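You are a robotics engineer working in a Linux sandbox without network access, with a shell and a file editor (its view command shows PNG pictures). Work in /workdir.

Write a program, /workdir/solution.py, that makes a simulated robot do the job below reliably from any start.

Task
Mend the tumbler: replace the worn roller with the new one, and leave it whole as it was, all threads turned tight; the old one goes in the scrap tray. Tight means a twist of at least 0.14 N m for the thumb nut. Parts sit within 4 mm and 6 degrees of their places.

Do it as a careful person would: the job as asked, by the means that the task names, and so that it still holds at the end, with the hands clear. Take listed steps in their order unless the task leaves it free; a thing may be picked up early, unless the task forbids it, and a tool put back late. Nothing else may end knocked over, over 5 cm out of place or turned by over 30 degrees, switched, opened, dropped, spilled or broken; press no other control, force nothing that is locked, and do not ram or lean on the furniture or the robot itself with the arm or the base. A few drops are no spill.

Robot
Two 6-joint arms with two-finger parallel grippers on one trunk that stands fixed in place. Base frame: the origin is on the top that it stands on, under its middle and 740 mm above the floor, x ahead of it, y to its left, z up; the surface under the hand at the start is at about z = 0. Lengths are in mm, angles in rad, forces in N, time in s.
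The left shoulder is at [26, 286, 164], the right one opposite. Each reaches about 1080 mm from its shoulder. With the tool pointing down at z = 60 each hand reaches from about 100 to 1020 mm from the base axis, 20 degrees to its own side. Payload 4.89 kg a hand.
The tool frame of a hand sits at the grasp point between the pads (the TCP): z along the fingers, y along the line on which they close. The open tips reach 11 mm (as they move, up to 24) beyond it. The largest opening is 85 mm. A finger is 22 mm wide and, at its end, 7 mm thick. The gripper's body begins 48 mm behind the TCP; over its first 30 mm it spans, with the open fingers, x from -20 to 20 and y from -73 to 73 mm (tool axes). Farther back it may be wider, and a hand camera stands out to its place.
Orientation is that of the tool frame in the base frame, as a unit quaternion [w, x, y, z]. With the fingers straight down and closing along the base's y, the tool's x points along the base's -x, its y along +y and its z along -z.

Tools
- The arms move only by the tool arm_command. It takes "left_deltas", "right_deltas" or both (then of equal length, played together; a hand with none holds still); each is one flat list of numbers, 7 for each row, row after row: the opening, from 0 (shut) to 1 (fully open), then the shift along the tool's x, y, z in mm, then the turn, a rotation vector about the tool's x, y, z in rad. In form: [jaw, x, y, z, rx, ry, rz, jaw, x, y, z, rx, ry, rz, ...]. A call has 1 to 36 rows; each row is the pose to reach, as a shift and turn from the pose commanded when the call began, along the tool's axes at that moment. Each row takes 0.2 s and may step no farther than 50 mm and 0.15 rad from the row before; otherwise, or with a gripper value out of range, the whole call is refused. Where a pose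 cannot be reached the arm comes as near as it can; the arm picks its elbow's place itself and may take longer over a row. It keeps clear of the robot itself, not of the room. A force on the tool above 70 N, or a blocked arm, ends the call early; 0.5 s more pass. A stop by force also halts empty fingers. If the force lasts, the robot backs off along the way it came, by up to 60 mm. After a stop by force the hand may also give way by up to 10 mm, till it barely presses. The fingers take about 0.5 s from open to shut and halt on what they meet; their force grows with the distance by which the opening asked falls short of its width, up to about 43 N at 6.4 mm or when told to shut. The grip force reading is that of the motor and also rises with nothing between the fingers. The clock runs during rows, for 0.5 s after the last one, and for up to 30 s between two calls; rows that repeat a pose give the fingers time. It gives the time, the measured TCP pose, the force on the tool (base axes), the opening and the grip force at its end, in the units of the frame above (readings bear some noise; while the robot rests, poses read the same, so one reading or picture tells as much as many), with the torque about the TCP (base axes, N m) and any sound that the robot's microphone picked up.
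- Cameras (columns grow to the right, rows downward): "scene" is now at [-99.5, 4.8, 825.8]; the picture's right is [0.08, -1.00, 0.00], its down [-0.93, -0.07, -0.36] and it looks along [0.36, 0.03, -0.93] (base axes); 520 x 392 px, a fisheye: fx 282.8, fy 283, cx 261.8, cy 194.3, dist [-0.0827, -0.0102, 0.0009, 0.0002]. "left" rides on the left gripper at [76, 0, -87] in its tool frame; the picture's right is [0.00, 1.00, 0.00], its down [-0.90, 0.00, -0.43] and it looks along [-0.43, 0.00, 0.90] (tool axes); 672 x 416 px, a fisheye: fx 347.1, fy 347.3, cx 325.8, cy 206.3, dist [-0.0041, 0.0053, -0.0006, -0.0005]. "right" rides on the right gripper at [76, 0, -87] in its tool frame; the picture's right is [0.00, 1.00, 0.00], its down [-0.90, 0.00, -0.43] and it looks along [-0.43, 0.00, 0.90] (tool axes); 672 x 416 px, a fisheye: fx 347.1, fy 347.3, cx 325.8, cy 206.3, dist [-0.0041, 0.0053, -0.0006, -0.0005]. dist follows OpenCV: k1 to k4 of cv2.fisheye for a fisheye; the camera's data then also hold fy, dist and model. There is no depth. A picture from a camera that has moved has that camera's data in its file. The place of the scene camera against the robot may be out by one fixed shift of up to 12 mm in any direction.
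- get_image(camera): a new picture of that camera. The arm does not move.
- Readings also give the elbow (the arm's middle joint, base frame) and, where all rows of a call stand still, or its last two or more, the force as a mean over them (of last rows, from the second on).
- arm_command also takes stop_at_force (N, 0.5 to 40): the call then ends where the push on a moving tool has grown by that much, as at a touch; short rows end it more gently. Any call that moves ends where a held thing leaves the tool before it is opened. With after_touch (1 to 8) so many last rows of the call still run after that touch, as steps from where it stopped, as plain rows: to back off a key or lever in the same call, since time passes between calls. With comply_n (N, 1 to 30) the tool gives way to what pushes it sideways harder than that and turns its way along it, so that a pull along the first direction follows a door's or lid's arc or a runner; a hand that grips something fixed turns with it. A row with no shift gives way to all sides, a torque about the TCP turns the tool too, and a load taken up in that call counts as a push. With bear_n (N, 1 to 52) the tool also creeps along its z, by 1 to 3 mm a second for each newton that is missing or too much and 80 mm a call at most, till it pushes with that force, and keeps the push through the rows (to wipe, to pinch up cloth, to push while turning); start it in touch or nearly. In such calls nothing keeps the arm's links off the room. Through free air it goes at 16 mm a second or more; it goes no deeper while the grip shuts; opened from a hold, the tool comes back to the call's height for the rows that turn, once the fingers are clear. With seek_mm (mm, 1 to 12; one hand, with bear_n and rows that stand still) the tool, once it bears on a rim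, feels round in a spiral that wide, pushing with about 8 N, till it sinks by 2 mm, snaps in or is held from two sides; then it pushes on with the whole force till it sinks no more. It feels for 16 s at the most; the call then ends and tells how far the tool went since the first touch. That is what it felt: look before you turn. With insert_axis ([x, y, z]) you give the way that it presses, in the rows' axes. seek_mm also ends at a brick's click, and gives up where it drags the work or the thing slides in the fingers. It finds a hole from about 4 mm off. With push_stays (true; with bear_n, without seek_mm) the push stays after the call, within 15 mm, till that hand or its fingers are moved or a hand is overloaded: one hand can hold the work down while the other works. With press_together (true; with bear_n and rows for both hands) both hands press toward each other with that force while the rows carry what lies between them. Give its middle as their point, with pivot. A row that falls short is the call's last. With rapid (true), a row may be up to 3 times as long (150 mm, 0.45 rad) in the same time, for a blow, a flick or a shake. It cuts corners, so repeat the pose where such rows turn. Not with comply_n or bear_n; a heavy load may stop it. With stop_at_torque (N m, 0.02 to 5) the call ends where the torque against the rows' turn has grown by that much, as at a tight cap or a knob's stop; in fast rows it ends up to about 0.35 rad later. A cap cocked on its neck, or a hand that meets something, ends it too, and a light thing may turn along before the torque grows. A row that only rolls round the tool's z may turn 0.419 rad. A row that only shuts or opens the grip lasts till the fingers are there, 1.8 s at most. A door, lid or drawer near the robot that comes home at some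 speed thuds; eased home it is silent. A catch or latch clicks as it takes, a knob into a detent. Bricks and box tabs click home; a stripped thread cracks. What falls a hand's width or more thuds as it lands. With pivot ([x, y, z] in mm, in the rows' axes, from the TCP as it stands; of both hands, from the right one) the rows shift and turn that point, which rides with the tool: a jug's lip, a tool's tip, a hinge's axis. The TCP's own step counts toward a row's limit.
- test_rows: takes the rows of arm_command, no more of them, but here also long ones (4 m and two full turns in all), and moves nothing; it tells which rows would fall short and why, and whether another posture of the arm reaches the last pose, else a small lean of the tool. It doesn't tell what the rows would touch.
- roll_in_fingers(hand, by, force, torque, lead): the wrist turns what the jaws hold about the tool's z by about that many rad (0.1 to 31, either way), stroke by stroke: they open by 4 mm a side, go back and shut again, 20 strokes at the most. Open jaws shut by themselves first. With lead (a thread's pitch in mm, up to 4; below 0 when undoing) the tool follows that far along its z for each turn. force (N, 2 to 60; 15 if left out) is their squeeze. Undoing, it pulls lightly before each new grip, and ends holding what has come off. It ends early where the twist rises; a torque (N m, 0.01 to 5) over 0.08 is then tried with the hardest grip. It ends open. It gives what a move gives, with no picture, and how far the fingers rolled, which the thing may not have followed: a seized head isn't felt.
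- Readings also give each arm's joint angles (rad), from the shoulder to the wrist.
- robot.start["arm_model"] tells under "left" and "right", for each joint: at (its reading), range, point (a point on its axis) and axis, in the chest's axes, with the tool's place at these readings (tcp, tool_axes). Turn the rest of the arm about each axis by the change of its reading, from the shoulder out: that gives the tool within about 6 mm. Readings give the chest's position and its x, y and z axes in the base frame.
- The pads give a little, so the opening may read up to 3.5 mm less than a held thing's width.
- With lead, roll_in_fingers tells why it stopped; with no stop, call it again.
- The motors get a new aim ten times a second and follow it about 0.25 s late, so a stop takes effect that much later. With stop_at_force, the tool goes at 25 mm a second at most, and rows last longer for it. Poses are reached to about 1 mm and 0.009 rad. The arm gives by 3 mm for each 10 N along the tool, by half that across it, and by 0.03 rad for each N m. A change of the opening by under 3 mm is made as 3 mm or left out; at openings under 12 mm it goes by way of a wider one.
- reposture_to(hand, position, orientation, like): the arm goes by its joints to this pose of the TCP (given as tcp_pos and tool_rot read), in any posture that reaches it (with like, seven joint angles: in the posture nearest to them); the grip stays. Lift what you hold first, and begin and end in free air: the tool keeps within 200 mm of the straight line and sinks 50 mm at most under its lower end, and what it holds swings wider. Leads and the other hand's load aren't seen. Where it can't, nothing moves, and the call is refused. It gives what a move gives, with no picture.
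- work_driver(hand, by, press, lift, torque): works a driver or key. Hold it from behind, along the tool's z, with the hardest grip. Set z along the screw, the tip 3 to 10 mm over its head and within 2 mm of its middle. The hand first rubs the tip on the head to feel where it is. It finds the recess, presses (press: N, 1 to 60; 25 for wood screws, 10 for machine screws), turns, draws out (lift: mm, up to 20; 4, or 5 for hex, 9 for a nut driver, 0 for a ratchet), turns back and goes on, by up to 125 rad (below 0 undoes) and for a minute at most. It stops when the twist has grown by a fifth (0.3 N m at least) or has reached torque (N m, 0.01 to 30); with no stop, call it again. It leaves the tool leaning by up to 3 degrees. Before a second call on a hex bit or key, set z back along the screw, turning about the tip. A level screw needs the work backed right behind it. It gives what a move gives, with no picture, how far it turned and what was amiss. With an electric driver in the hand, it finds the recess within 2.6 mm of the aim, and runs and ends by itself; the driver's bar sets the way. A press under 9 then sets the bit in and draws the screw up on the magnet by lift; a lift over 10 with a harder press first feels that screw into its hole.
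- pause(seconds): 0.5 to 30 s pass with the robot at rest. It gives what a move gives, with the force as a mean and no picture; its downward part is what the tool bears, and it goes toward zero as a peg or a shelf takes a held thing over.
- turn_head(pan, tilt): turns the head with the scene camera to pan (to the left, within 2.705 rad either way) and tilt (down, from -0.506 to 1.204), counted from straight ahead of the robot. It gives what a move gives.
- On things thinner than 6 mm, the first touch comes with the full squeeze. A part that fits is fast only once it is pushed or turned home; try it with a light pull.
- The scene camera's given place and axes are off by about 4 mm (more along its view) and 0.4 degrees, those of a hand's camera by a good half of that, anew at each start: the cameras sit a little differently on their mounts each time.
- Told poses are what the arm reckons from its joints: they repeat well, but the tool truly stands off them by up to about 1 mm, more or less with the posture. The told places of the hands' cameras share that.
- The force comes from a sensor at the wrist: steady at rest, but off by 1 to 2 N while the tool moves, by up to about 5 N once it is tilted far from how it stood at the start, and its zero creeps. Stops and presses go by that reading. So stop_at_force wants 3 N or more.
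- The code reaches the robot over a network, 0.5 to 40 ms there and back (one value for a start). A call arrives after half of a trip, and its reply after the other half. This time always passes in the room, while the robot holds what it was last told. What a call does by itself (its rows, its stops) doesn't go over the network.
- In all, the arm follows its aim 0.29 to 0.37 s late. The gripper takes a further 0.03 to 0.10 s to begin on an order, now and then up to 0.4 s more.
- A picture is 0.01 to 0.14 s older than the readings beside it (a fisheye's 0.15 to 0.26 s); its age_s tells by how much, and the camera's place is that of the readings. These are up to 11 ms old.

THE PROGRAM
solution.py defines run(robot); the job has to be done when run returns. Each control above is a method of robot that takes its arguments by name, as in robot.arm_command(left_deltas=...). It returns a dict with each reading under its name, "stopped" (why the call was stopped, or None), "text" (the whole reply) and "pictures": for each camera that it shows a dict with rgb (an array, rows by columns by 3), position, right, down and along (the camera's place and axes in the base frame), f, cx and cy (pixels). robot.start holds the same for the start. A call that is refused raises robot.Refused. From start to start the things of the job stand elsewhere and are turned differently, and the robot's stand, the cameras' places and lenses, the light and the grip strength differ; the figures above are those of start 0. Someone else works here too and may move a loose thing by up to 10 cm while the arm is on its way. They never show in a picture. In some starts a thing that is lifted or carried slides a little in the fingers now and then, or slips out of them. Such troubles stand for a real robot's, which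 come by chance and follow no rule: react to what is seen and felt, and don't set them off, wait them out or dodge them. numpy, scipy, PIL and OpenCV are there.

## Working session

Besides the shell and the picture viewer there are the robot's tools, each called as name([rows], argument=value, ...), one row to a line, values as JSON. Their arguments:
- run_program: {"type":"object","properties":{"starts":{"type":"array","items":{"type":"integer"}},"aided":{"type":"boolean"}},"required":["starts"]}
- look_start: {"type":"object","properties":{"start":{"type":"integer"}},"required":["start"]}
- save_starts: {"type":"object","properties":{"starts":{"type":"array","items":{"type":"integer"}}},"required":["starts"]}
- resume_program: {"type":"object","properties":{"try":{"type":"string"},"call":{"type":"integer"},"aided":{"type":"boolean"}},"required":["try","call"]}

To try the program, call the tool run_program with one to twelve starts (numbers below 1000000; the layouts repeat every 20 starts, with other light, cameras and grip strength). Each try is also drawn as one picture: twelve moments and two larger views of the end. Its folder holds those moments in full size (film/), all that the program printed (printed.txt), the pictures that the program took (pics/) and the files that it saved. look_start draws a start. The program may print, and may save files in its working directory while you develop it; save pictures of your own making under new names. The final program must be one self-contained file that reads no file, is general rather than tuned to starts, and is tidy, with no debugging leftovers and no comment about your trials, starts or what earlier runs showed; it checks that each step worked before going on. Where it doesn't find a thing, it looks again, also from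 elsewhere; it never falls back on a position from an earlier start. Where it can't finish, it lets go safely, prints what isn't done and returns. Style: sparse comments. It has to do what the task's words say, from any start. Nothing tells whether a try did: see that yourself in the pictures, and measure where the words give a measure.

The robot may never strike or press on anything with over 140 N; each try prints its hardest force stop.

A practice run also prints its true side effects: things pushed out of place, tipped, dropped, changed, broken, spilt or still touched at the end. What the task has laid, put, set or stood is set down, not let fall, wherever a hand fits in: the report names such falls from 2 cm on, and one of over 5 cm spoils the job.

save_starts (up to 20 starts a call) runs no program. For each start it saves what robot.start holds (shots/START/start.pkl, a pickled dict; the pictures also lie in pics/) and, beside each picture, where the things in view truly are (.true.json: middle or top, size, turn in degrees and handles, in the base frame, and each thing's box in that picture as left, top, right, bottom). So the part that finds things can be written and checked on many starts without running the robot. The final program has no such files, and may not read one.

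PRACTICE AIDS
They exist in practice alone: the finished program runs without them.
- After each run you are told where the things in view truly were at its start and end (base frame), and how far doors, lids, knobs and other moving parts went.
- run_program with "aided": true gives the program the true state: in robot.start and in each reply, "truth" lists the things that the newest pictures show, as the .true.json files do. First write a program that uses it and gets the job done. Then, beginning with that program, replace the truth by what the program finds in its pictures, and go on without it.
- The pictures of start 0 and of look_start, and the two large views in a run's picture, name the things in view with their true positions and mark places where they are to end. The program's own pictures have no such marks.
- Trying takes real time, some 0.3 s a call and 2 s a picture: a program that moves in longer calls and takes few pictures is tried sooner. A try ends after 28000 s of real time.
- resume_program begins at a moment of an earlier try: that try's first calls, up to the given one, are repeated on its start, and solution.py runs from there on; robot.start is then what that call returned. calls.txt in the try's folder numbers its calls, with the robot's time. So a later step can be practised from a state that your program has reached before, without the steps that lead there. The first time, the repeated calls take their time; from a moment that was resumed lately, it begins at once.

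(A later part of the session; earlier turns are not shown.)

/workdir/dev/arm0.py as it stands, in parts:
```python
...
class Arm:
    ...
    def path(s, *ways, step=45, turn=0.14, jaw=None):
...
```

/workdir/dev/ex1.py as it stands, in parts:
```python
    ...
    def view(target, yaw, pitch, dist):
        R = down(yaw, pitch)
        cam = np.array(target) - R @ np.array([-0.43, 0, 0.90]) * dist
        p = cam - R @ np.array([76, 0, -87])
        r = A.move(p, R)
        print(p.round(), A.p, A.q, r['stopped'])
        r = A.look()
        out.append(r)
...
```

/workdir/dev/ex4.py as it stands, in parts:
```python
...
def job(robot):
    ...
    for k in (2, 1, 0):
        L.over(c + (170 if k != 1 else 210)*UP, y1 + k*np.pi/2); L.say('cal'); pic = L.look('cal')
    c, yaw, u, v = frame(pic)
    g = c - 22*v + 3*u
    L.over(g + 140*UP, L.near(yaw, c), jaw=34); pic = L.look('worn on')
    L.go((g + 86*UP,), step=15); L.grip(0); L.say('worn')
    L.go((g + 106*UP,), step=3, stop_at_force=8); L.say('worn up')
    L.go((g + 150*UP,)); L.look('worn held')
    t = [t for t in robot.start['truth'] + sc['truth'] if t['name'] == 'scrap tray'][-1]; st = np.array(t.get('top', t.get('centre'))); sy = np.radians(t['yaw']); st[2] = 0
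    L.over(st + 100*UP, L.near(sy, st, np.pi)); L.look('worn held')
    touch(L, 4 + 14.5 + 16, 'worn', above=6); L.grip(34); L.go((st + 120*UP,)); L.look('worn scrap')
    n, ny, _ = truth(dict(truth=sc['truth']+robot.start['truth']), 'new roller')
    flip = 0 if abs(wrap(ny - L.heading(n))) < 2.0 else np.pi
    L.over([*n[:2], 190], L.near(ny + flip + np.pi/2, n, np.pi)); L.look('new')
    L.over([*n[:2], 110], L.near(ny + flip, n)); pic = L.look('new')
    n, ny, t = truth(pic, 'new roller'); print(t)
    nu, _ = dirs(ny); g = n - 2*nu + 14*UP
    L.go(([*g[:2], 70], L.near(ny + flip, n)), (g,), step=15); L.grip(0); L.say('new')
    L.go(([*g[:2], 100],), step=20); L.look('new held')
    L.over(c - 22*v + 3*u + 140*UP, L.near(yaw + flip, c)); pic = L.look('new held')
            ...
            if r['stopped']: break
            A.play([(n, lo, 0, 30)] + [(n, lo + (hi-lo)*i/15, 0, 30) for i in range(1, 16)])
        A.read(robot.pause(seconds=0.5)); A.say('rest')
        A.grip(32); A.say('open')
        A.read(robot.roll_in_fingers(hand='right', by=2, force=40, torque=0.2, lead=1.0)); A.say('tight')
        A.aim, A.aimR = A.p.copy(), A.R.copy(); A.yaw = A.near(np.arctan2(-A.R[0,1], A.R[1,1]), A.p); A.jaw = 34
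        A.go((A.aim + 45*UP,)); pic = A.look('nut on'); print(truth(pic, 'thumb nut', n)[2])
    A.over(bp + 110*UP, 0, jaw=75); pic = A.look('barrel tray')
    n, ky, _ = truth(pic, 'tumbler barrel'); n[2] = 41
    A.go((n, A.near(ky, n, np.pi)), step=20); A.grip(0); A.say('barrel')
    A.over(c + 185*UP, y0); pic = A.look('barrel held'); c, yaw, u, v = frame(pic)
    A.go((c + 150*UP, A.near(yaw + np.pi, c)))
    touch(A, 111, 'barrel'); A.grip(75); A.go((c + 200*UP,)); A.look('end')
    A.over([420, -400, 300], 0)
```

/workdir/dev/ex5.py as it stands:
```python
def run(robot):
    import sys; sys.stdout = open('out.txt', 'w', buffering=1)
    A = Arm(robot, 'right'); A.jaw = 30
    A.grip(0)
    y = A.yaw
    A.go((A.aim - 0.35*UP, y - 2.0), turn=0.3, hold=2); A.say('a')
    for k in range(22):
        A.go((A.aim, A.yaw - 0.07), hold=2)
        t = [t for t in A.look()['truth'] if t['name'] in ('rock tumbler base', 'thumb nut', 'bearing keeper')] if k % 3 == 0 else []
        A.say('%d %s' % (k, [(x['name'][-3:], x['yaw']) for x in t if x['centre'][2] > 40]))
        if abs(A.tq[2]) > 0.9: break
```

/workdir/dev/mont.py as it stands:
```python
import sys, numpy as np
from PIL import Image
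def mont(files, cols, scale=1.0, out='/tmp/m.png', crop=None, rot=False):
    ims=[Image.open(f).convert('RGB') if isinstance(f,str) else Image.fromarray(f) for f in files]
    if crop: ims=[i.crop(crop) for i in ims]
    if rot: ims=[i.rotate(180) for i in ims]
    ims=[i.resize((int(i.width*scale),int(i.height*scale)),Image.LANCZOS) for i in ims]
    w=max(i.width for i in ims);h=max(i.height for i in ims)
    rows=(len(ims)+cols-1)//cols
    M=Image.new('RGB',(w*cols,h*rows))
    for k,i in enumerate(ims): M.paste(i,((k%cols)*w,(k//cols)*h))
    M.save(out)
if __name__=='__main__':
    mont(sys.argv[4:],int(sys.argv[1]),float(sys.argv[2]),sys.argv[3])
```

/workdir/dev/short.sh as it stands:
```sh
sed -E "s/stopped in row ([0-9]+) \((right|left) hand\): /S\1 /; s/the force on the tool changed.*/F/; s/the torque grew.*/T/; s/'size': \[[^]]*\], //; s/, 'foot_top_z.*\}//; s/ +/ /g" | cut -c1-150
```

```bash
cd /workdir; cat runs/007*/out.txt | sh dev/short.sh
```

```text
a 353.9 [ 271.7 -137.2 115.5] f [-3.2 -0.1 0.5] tq 0.03 gap 22.0 q7 -0.894 
0 [('ase', -82.0), ('per', -82.0), ('per', -82.0), ('nut', 124.0)] 355.1 [ 271.7 -137.2 115.5] f [-3.4 -0.5 0.5] tq 0.04 gap 22.0 q7 -0.824 
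1 [] 356.4 [ 271.7 -137.2 115.5] f [-3.9 0.1 0.7] tq 0.03 gap 22.0 q7 -0.754 
2 [] 357.7 [ 271.7 -137.3 115.5] f [-3. 0.3 0.9] tq 0.03 gap 22.0 q7 -0.693 
3 [('ase', -82.0), ('per', -82.0), ('per', -82.0), ('nut', 113.0)] 359.0 [ 271.7 -137.3 115.5] f [-3.2 0.1 0.7] tq 0.04 gap 22.0 q7 -0.62 
4 [] 360.3 [ 271.6 -137.3 115.5] f [-3.4 0.4 1. ] tq 0.03 gap 22.0 q7 -0.552 
5 [] 361.6 [ 271.6 -137.3 115.5] f [-3.5 0.3 0.7] tq 0.03 gap 22.0 q7 -0.482 
6 [('ase', -82.0), ('per', -82.0), ('per', -82.0), ('nut', 101.0)] 362.9 [ 271.6 -137.2 115.4] f [-3.8 0.6 1. ] tq 0.02 gap 22.0 q7 -0.408 
7 [] 364.1 [ 271.6 -137.2 115.4] f [-3.4 0.4 0.5] tq 0.01 gap 22.0 q7 -0.333 
8 [] 365.4 [ 271.6 -137.2 115.4] f [-3. 0.2 0.4] tq 0.01 gap 22.0 q7 -0.271 
9 [('ase', -82.0), ('per', -82.0), ('per', -82.0), ('nut', 89.0)] 366.7 [ 271.6 -137.2 115.4] f [-3.1 0.1 0.7] tq 0.03 gap 22.0 q7 -0.197 
10 [] 368.0 [ 271.6 -137.2 115.4] f [-2.9 0.4 0.5] tq 0.05 gap 22.0 q7 -0.131 
11 [] 369.3 [ 271.6 -137.2 115.4] f [-3.3 0.4 0.5] tq 0.03 gap 22.0 q7 -0.059 
12 [('ase', -82.0), ('per', -82.0), ('per', -82.0), ('nut', 77.0)] 370.6 [ 271.7 -137.2 115.3] f [-3.1 -0.7 0.9] tq 0.1 gap 22.0 q7 0.007 
13 [] 371.9 [ 271.7 -137.2 115.3] f [-3.5 0.1 0.8] tq 0.11 gap 22.0 q7 0.073 
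14 [] 373.2 [ 271.8 -137.2 115.3] f [ 1.1 -0.3 -0.4] tq 0.06 gap 22.0 q7 0.143 
15 [('ase', -82.0), ('per', -82.0), ('per', -82.0), ('nut', 72.0)] 374.5 [ 271.8 -137.2 115.3] f [ 0.4 -0.3 -0.4] tq 0.12 gap 21.5 q7 0.213 
16 [] 375.8 [ 271.8 -137.2 115.3] f [ 1. -0.5 -0.4] tq 0.09 gap 21.5 q7 0.284 
17 [] 377.0 [ 271.6 -137.2 115.3] f [ 1. 0.2 -0.8] tq 0.19 gap 21.2 q7 0.36 
18 [('ase', -82.0), ('per', -82.0), ('per', -82.0), ('nut', 68.0)] 379.2 [ 271.7 -137.2 115.3] f [-0.4 0. -0.1] tq 0.13 gap 21.2 q7 0.422 
19 [] 380.5 [ 271.9 -137.2 115.3] f [-3. 0.3 0. ] tq 0.3 gap 21.5 q7 0.494 
20 [] 381.8 [ 271.9 -137.2 115.3] f [1.4 0.1 0.1] tq 0.36 gap 21.5 q7 0.565 
21 [('ase', -82.0), ('per', -82.0), ('per', -82.0), ('nut', 63.0)] 383.1 [ 272. -137.3 115.4] f [ 1.3 -0.1 -0.3] tq 0.32 gap 22.0 q7 0.632 
```

```bash
cd /workdir; python3 - <<'EOF'
import pickle,sys,numpy as np
sys.path.insert(0,'dev')
from mont import mont
L=pickle.load(open('runs/006_start5/log.pkl','rb'))
print([(i,l['tag']) for i,l in enumerate(L)])
mont([L[i]['rgb'][0:340,150:510] for i in (26,27,31,36,24,38,41,43)],4,1.4,'/tmp/m.png')
EOF
```

```text
[(0, 'scene'), (1, 'tray'), (2, 'tray'), (3, 'cal'), (4, 'cal'), (5, 'cal'), (6, 'barrel held'), (7, 'barrel held'), (8, 'barrel tray'), (9, 'nut on'), (10, 'nut held'), (11, 'nut held'), (12, 'nut tray'), (13, 'nut on'), (14, 'nut held'), (15, 'nut held'), (16, 'nut tray'), (17, 'keeper on'), (18, 'keeper held'), (19, 'keeper held'), (20, 'keeper tray'), (21, 'keeper on'), (22, 'keeper held'), (23, 'keeper held'), (24, 'keeper tray'), (25, 'cal'), (26, 'cal'), (27, 'cal'), (28, 'worn on'), (29, 'worn held'), (30, 'worn held'), (31, 'worn scrap'), (32, 'new'), (33, 'new'), (34, 'new held'), (35, 'new held'), (36, 'new on'), (37, 'keeper tray'), (38, 'keeper held'),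 (39, 'keeper on'), (40, 'keeper tray'), (41, 'keeper held'), (42, 'keeper on'), (43, 'nut tray'), (44, 'nut held'), (45, 'nut on'), (46, 'nut tray'), (47, 'nut held'), (48, 'nut on'), (49, 'barrel tray'), (50, 'barrel held'), (51, 'end')]
```

View /tmp/m.png

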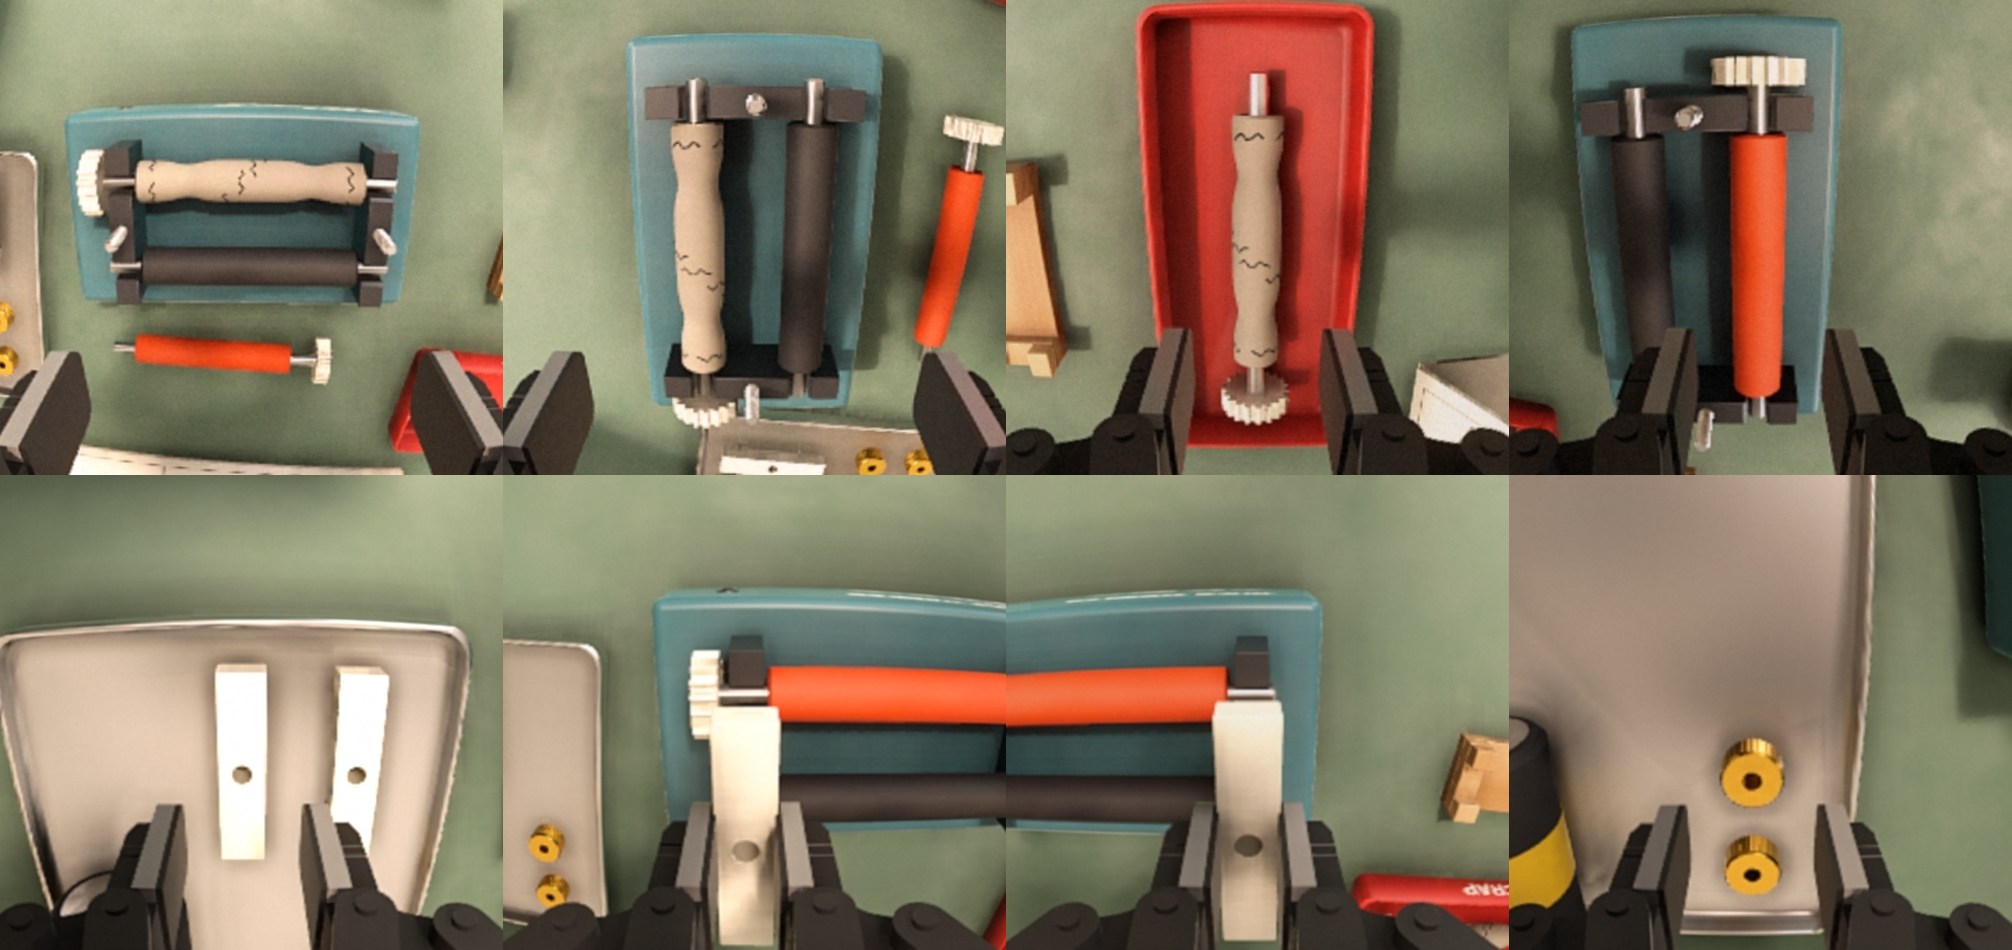

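```bash
cd /workdir; cat > dev/geo0.py <<'EOF'
import numpy as np, cv2, pickle, glob
from scipy.spatial.transform import Rotation as Rot
UP = np.array([0, 0, 1.0])
def rot(v): return Rot.from_rotvec(v).as_matrix()
def pose(p=(0,0,0), R=np.eye(3)):
    T = np.eye(4); T[:3,:3] = R; T[:3,3] = p; return T
def flat(p, yaw): return pose(p, rot(yaw*UP))
def carry(T, P): return P @ T[:3,:3].T + T[:3,3]
def unit(v): return v/np.maximum(np.linalg.norm(v, axis=-1, keepdims=True), 1e-9)
def reach(gap): return np.sqrt(57.5**2 - (gap/2 - 5.5)**2) - 33
ALONG_X = rot([0, np.pi/2, 0])
def box(colour, x, y, z):
    lo, hi = np.array([x, y, z], float).T
    return colour, False, pose((lo+hi)/2), np.abs(hi-lo)/2
def rod(colour, r, x, y=0, z=0):
    return colour, True, pose([sum(x)/2, y, z], ALONG_X), np.array([r, r, abs(x[1]-x[0])/2])
def post(colour, r, z, x=0, y=0):
    return colour, True, pose([x, y, sum(z)/2]), np.array([r, r, (z[1]-z[0])/2])
def placed(model, T): return [(c, r, T @ S, h) for c, r, S, h in model]
def cast(solids, origin, D):
    depth = np.full((len(solids)+1, len(D)), np.inf); depth[-1] = 1e5
    for k, (_, rnd, T, h) in enumerate(solids):
        o = (origin - T[:3,3]) @ T[:3,:3] / h; d = D @ T[:3,:3] / h
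        d = np.where(np.abs(d) < 1e-12, 1e-12, d)
        a, b = (-1-o)/d, (1-o)/d
        near, far = np.minimum(a, b), np.maximum(a, b)
        if rnd:
            A = (d[:,:2]**2).sum(1); B = d[:,:2] @ o[:2]
            disc = B*B - A*(o[:2] @ o[:2] - 1); root = np.sqrt(np.maximum(disc, 0))
            near[:,0] = near[:,1] = np.where(disc > 0, (-B-root)/A, np.inf)
            far[:,0] = far[:,1] = (-B+root)/A
        near, far = near.max(1), far.min(1)
        depth[k] = np.where((near < far) & (near > 0), near, np.inf)
    return depth.argmin(0), depth.min(0)
def outline(solid, eye, step):
    _, rnd, T, h = solid
    o = (eye - T[:3,3]) @ T[:3,:3]
    P, D, O, C = [], [], [], []
    def line(mid, k, out, crease):
        n = max(1, int(2*h[k]/step)); e = np.eye(3)[k]
        P.append(mid + np.outer(((np.arange(n)+.5)/n*2-1)*h[k], e)); D.append(np.tile(e, (n,1))); O.append(np.tile(out, (n,1))); C.append(np.full(n, crease))
    if rnd:
        n = max(12, int(2*np.pi*h[0]/step)); a = np.arange(n)*2*np.pi/n
        rad = np.c_[np.cos(a), np.sin(a), 0*a]; side = rad @ o > h[0]
        for s in (-1, 1):
            cap = s*o[2] > h[2]; keep = side | cap
            P.append(rad[keep]*h[0] + s*h[2]*UP); D.append(np.cross(UP, rad[keep])); O.append(rad[keep] + s*UP); C.append(side[keep] & cap)
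        rho = np.hypot(o[0], o[1])
        if rho > h[0]:
            for s in (-1, 1):
                a = np.arctan2(o[1], o[0]) + s*np.arccos(h[0]/rho); e = np.array([np.cos(a), np.sin(a), 0])
                line(e*h[0], 2, e, False)
    else:
        for k in range(3):
            i, j = (k+1) % 3, (k+2) % 3
            for a in (-1, 1):
                for b in (-1, 1):
                    fa, fb = a*o[i] > h[i], b*o[j] > h[j]
                    if fa or fb:
                        e = np.zeros(3); e[i], e[j] = a, b
                        line(e*h, k, e, fa and fb)
    if not P: return np.zeros((0,3)), np.zeros((0,3)), np.zeros((0,3)), np.zeros(0,bool)
    P, D, O, C = (np.concatenate(v) for v in (P, D, O, C))
    N = unit(np.cross(P - o, D)); N *= np.where((N*O).sum(1) < 0, -1, 1)[:,None]
    return carry(T, P), D @ T[:3,:3].T, N @ T[:3,:3].T, C
class View:
    def __init__(s, pic, mount=np.eye(4)):
        s.pic = pic
        s.told = pose(pic['position'], np.array([pic['right'], pic['down'], pic['along']]).T)
        s.T = s.told @ mount
        s.f = np.array([pic['f'], pic['fy']]); s.c = np.array([pic['cx'], pic['cy']]); s.k = np.array(pic['dist'])
        s.rgb = pic['rgb']
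    def project(s, P):
        Q = (P - s.T[:3,3]) @ s.T[:3,:3]
        r = np.maximum(np.hypot(Q[...,0], Q[...,1]), 1e-9); th = np.arctan2(r, Q[...,2])
        return Q[...,:2]*(th*np.polyval([*s.k[::-1], 1], th*th)/r)[...,None]*s.f + s.c
    def rays(s, uv):
        m = (np.asarray(uv, float) - s.c)/s.f; rd = np.maximum(np.linalg.norm(m, axis=-1), 1e-9); th = rd.copy()
        for _ in range(8): th = np.minimum(rd/np.polyval([*s.k[::-1], 1], th*th), 1.6)
        return np.concatenate([m*(np.sin(th)/rd)[...,None], np.cos(th)[...,None]], -1) @ s.T[:3,:3].T
def gripper(gap):
    tip = reach(gap); out = []
    for s in (-1, 1):
        out += [box('hand', (-12.5, 12.5), (s*(gap/2 - .3), s*(gap/2 + 9)), (tip-40, tip+1)),
                box('hand', (-9, 9), (s*(gap/2 + 5), s*(gap/2 + 15)), (tip-40, tip-6)),
                box('hand', (-20, 20), (s*(gap/2 - 3), s*75), (-60, tip-35))]
    return out + [box('hand', (-30, 30), (-40, 40), (-80, -46))]
G = dict(bx0=-90, bx1=100, by=55, bz=45, kx0=56, kx1=68, ky=37, kz=81, slot=4, ir=10, il=54, sr=3.5, st=3, stz=102,
         nr=10.6, nh=6, kw=8, kl=36, k0=-2, k1=8, hole=3.5, rr=10, rl=54, g0=72, g1=81, gr=14, br=27.5, bl=42, band=13)
def models(g):
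    g = type('o', (), g)
    T = [box('teal', (g.bx0, g.bx1), (-g.by, g.by), (0, g.bz)), rod('black', g.ir, (-g.il, g.il), 22, 70), rod('steel', g.sr, (-71, 71), 22, 70)]
    for s in (-1, 1):
        x = (s*g.kx0, s*g.kx1)
        T += [box('black', x, (-g.ky, g.ky), (g.bz, 66)), box('black', x, (-22+g.slot, 22-g.slot), (66, g.kz)),
              box('black', x, (-g.ky, -22-g.slot), (66, g.kz)), box('black', x, (22+g.slot, g.ky), (66, g.kz)), post('steel', g.st, (g.kz, g.stz), s*62)]
    rest = [rod('steel', g.sr, (-71, g.g0)), rod('white', g.gr, (g.g0, g.g1))]
    return {'rock tumbler base': T, 'thumb nut': [post('brass', g.nr, (-g.nh, g.nh))],
            'bearing keeper': [box('white', (-g.kw, g.kw), (-g.kl, g.kl), (g.k0, g.k1))],
            'new roller': [rod('orange', g.rr, (-g.rl, g.rl))] + rest, 'worn roller': [rod('tan', g.rr, (-g.rl, g.rl))] + rest,
            'tumbler barrel': [rod('black', g.br, (-g.bl, -g.band)), rod('black', g.br, (g.band, g.bl)), rod('yellow', g.br, (-g.band, g.band))],
            'scrap tray': [box('red', (-100, 100), (-42.5, 42.5), (-14, 14))]}
def true_poses(pic):
    out = []
    for t in pic['truth']:
        if t['name'] in ('rock tumbler base','thumb nut','bearing keeper','new roller','worn roller','tumbler barrel') and 'centre' in t:
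            T = flat(t['centre'], np.radians(t['yaw']))
            if t['name'] == 'rock tumbler base': T = T @ pose([-5, 0, -51])
            if 'roller' in t['name']: T = T @ pose([-5, 0, 0])
            out.append((t['name'], T))
    return out
def edges(view, solids, others, step=2.0):
    eye = view.T[:3,3]; out = [outline(s, eye, step) for s in solids]
    who = np.concatenate([np.full(len(o[0]), k) for k, o in enumerate(out)])
    P, D, N, C = (np.concatenate(v) for v in zip(*out))
    allS = solids + others; col = np.array([s[0] for s in allS] + ['ground'])
    inner, _ = cast(allS, eye, unit(P - .6*N - eye)); outer, _ = cast(allS, eye, unit(P + .6*N - eye))
    uv = view.project(P); h, w = view.rgb.shape[:2]
    ok = (inner == who) & (col[outer] != 'hand') & (np.where(C, outer == who, col[outer] != col[who])) & (uv > 4).all(1) & (uv < [w-5, h-5]).all(1)
    return P[ok], D[ok], N[ok], C[ok], col[who[ok]], col[outer[ok]]
def draw(view, pts, scale=3, crop=None):
    im = cv2.resize(view.rgb, None, fx=scale, fy=scale, interpolation=cv2.INTER_CUBIC)
    for u in (view.project(pts)+.5)*scale-.5: cv2.circle(im, (int(round(u[0])), int(round(u[1]))), 1, (255,0,255), -1)
    if crop: im = im[crop[1]*scale:crop[3]*scale, crop[0]*scale:crop[2]*scale]
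    return im
EOF
cat > dev/dims.py <<'EOF'
from geo0 import *
from scipy.ndimage import map_coordinates
import sys
def measure(view, P, D, N, W):
    uv = view.project(P); t = unit(view.project(P + .1*D) - uv); n = np.c_[-t[:,1], t[:,0]]
    n *= np.sign(((view.project(P + .1*N) - uv)*n).sum(1))[:,None]
    s = np.arange(-W-1, W+1.01, .25); Q = uv[:,None] + s[None,:,None]*n[:,None]
    im = cv2.GaussianBlur(view.rgb.astype(np.float32), (0,0), .7)
    prof = np.stack([map_coordinates(im[...,c], [Q[...,1], Q[...,0]], order=1) for c in range(3)], -1)
    g = np.linalg.norm(prof[:,8:] - prof[:,:-8], axis=-1); s = s[4:-4]
    k = (g*np.exp(-.5*(s/W)**2)).argmax(1); ok = (k > 0) & (k < len(s)-1) & (g.max(1) > 14)
    return uv + s[k][:,None]*n, n, ok
def step(T, x): return pose(T[:3,3] + x[:3], rot(x[3:]) @ T[:3,:3])
names = [k for k in G if k not in ('hole','stz','kz0')]
def solve(d, hand, tags, g0, free):
    L = [l for l in pickle.load(open(d + '/log.pkl','rb')) if l.get('hand') == hand and l['tag'] in tags][:3 if tags==['cal'] else 99]
    tp = {}
    for l in L:
        for n, T in true_poses(l):
            if not any(n == m and np.linalg.norm(T[:3,3]-U[:3,3]) < 5 for m, U in tp.values()): tp[len(tp)] = (n, T)
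    base = [T for n, T in tp.values() if n == 'rock tumbler base'][0]
    tp = {k: v for k, v in tp.items() if np.linalg.norm(v[1][:2,3]-base[:2,3]) < 80 or v[0]=='new roller' and np.linalg.norm(v[1][:2,3]-base[:2,3]) < 140}
    x = np.zeros(6 + len(free) + 6*len(tp))
    sig = np.r_[[2.5]*3, [.004]*3, [1.5]*len(free), np.concatenate([[.5,.5,.15 if n!='new roller' else 1,1e-4 if n!='new roller' else .05,1e-4 if n!='new roller' else .05,.008] for n, T in tp.values()])]
    def world(x):
        g = dict(g0); g.update({k: g0[k] + x[6+i] for i, k in enumerate(free)}); M = models(g)
        return pose(x[:3], rot(x[3:6])), [s for k, (n, T) in enumerate(tp.values()) for s in placed(M[n], step(T, x[6+len(free)+6*k:][:6]))]
    for W in (9, 7, 5, 4, 3, 2.5, 2, 2):
        mount, S = world(x); J, r = [], []
        vs = [View(l, mount) for l in L]; data = []
        for v in vs:
            eye = v.T[:3,3]; out = [outline(s, eye, 2.) for s in S]
            who = np.concatenate([np.full(len(o[0]), k) for k, o in enumerate(out)]); P, D, N, C = (np.concatenate(q) for q in zip(*out))
            allS = S + placed(gripper(v.pic['gap']), pose(v.pic['p'], v.pic['R'])); col = np.array([s[0] for s in allS] + ['ground'])
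            inner, _ = cast(allS, eye, unit(P - .6*N - eye)); outer, _ = cast(allS, eye, unit(P + .6*N - eye)); uv = v.project(P)
            ok = (inner == who) & ~C & (col[outer] != 'hand') & (col[outer] != col[who]) & (uv > 8).all(1) & (uv < [664, 408]).all(1)
            P, D, N, who = P[ok], D[ok], N[ok], who[ok]
            m, n, ok = measure(v, P, D, N, W); P, who, m, n = P[ok], who[ok], m[ok], n[ok]
            Ts = np.array([s[2] for s in S])[who]; hs = np.array([s[3] for s in S])[who]
            loc = np.einsum('nij,ni->nj', Ts[:,:3,:3], P - Ts[:,:3,3])/hs
            data.append((v, who, loc, m, n))
        def res(x):
            mount, S = world(x); Ts = np.array([s[2] for s in S]); hs = np.array([s[3] for s in S]); out = []
            for v, who, loc, m, n in data:
                v.T = v.told @ mount
                out.append(((v.project(np.einsum('nij,nj->ni', Ts[who][:,:3,:3], loc*hs[who]) + Ts[who][:,:3,3]) - m)*n).sum(1))
            return np.concatenate(out)
        r = res(x); J = np.stack([(res(x + e*sig*.01) - r)/.01 for e in np.eye(len(x))], 1)
        if W > 4: J[:, 6:6+len(free)] = 0
        z = np.zeros(len(x))
        for it in range(6):
            w = 1/(1 + ((r + J@z)/(W/4))**2)/(W/2)**2/2
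            z = -np.linalg.solve(J.T @ (J*w[:,None]) + np.eye(len(x)), J.T @ (w*r) + x/sig)
        x = x + z*sig
    H = np.sqrt(np.diag(np.linalg.inv(J.T @ (J*w[:,None]) + np.eye(len(x)))))*sig
    return x, H, np.median(abs(r)), L, world(x)
if __name__ == '__main__':
    free = [k for k in G if k not in ('hole',)]
    for hand in ('right', 'left'):
        X, Hs = [], []
        for d in sorted(glob.glob('../runs/006_start*')):
            x, H, e, L, (mount, S) = solve(d, hand, ['cal'], G, free); X.append(x[6:6+len(free)]); Hs.append(H[6:6+len(free)])
            print(d[-7:], x[:3].round(1), np.degrees(x[3:6]).round(2), H[:3].round(2), round(e, 2))
        X = np.array(X); Hs = np.median(Hs, 0)
        print(hand, ' '.join('%s=%.1f(%.1f)' % (k, G[k] + np.median(X[:,i]), X[:,i].std()) for i, k in enumerate(free) if Hs[i] < .8))
        from mont import mont
        ims = []
        for l in L[1:]:
            v = View(l, mount); P = edges(v, S, placed(gripper(l['gap']), pose(l['p'], l['R'])))[0]; ims.append(draw(v, P, 3, (190,20,470,320)))
        mont(ims, 2, 1, '/tmp/%s.png' % hand)
EOF
cd dev; time python3 dims.py
```

```text
start13 [ 1.3 -0.6 -1.6] [-0.25  0.2  -0.15] [0.28 0.29 0.59] 0.25
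start14 [-0.7  1.8 -0.6] [-0.05  0.29  0.03] [0.29 0.3  0.57] 0.25
start15 [ 0.4 -2.2  3.7] [-0.    0.06  0.11] [0.27 0.28 0.57] 0.25
_start2 [-0.4 -1.4  3.5] [-0.09  0.04 -0.01] [0.28 0.28 0.57] 0.25
_start4 [0.6 1.8 0.4] [-0.43 -0.02 -0.11] [0.28 0.31 0.58] 0.25
_start5 [ 2.4  1.7 -1.1] [-0.24 -0.17  0.2 ] [0.22 0.22 0.54] 0.25
_start8 [0.2 0.5 0.3] [-0.06  0.25  0.13] [0.28 0.29 0.59] 0.25
_start9 [-1.1 -0.2 -2.2] [-0.07  0.14 -0.1 ] [0.28 0.29 0.58] 0.25
right bx0=-90.1(0.4) bx1=99.8(0.3) by=54.8(0.2) bz=46.4(0.7) kx0=56.3(0.3) kx1=68.2(0.5) ky=39.6(2.6) ir=9.8(0.3) il=54.8(0.6) sr=3.3(0.5) nr=10.2(0.1) nh=5.9(0.3) kw=8.0(0.0) kl=36.1(0.1) k0=-2.2(0.4) k1=8.5(0.4) rr=9.2(0.5) rl=53.4(1.0) g0=71.7(0.3) g1=80.6(0.2) gr=15.6(0.5) br=28.1(0.1) bl=39.7(0.6) band=12.2(0.1)
start13 [ 1.  -3.1  3.4] [ 0.03  0.15 -0.14] [0.32 0.33 0.34] 0.25
start14 [-0.3 -1.5  3. ] [0.08 0.15 0.01] [0.32 0.35 0.32] 0.25
start15 [-0.  -0.1 -1.9] [-0.14 -0.1   0.06] [0.32 0.34 0.36] 0.25
_start2 [2.6 0.3 4.3] [ 0.04  0.14 -0.03] [0.32 0.33 0.36] 0.25
_start4 [ 0.9 -0.6  1.4] [-0.07  0.32  0.07] [0.32 0.33 0.34] 0.25
_start5 [-0.4  1.6  1.5] [ 0.14 -0.08 -0.03] [0.23 0.24 0.31] 0.25
_start8 [ 1.  -0.8 -2.8] [ 0.24 -0.1   0.1 ] [0.33 0.34 0.34] 0.25
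_start9 [ 2.6 -2.1  3.5] [-0.03  0.07 -0.05] [0.31 0.32 0.33] 0.25
left bx0=-89.6(0.4) bx1=99.5(0.2) by=54.5(0.2) bz=47.3(0.2) kx0=56.1(0.1) kx1=67.7(0.1) ky=39.8(0.1) kz=80.1(0.3) slot=3.1(0.6) ir=9.9(0.1) il=54.0(0.2) sr=2.2(0.4) st=3.0(0.1) stz=100.7(0.2) rr=9.7(0.1) rl=53.5(0.1) g0=71.3(0.2) g1=80.5(0.2) gr=15.8(0.2)
real	0m18.741s
user	0m30.611s
sys	0m0.765s
```

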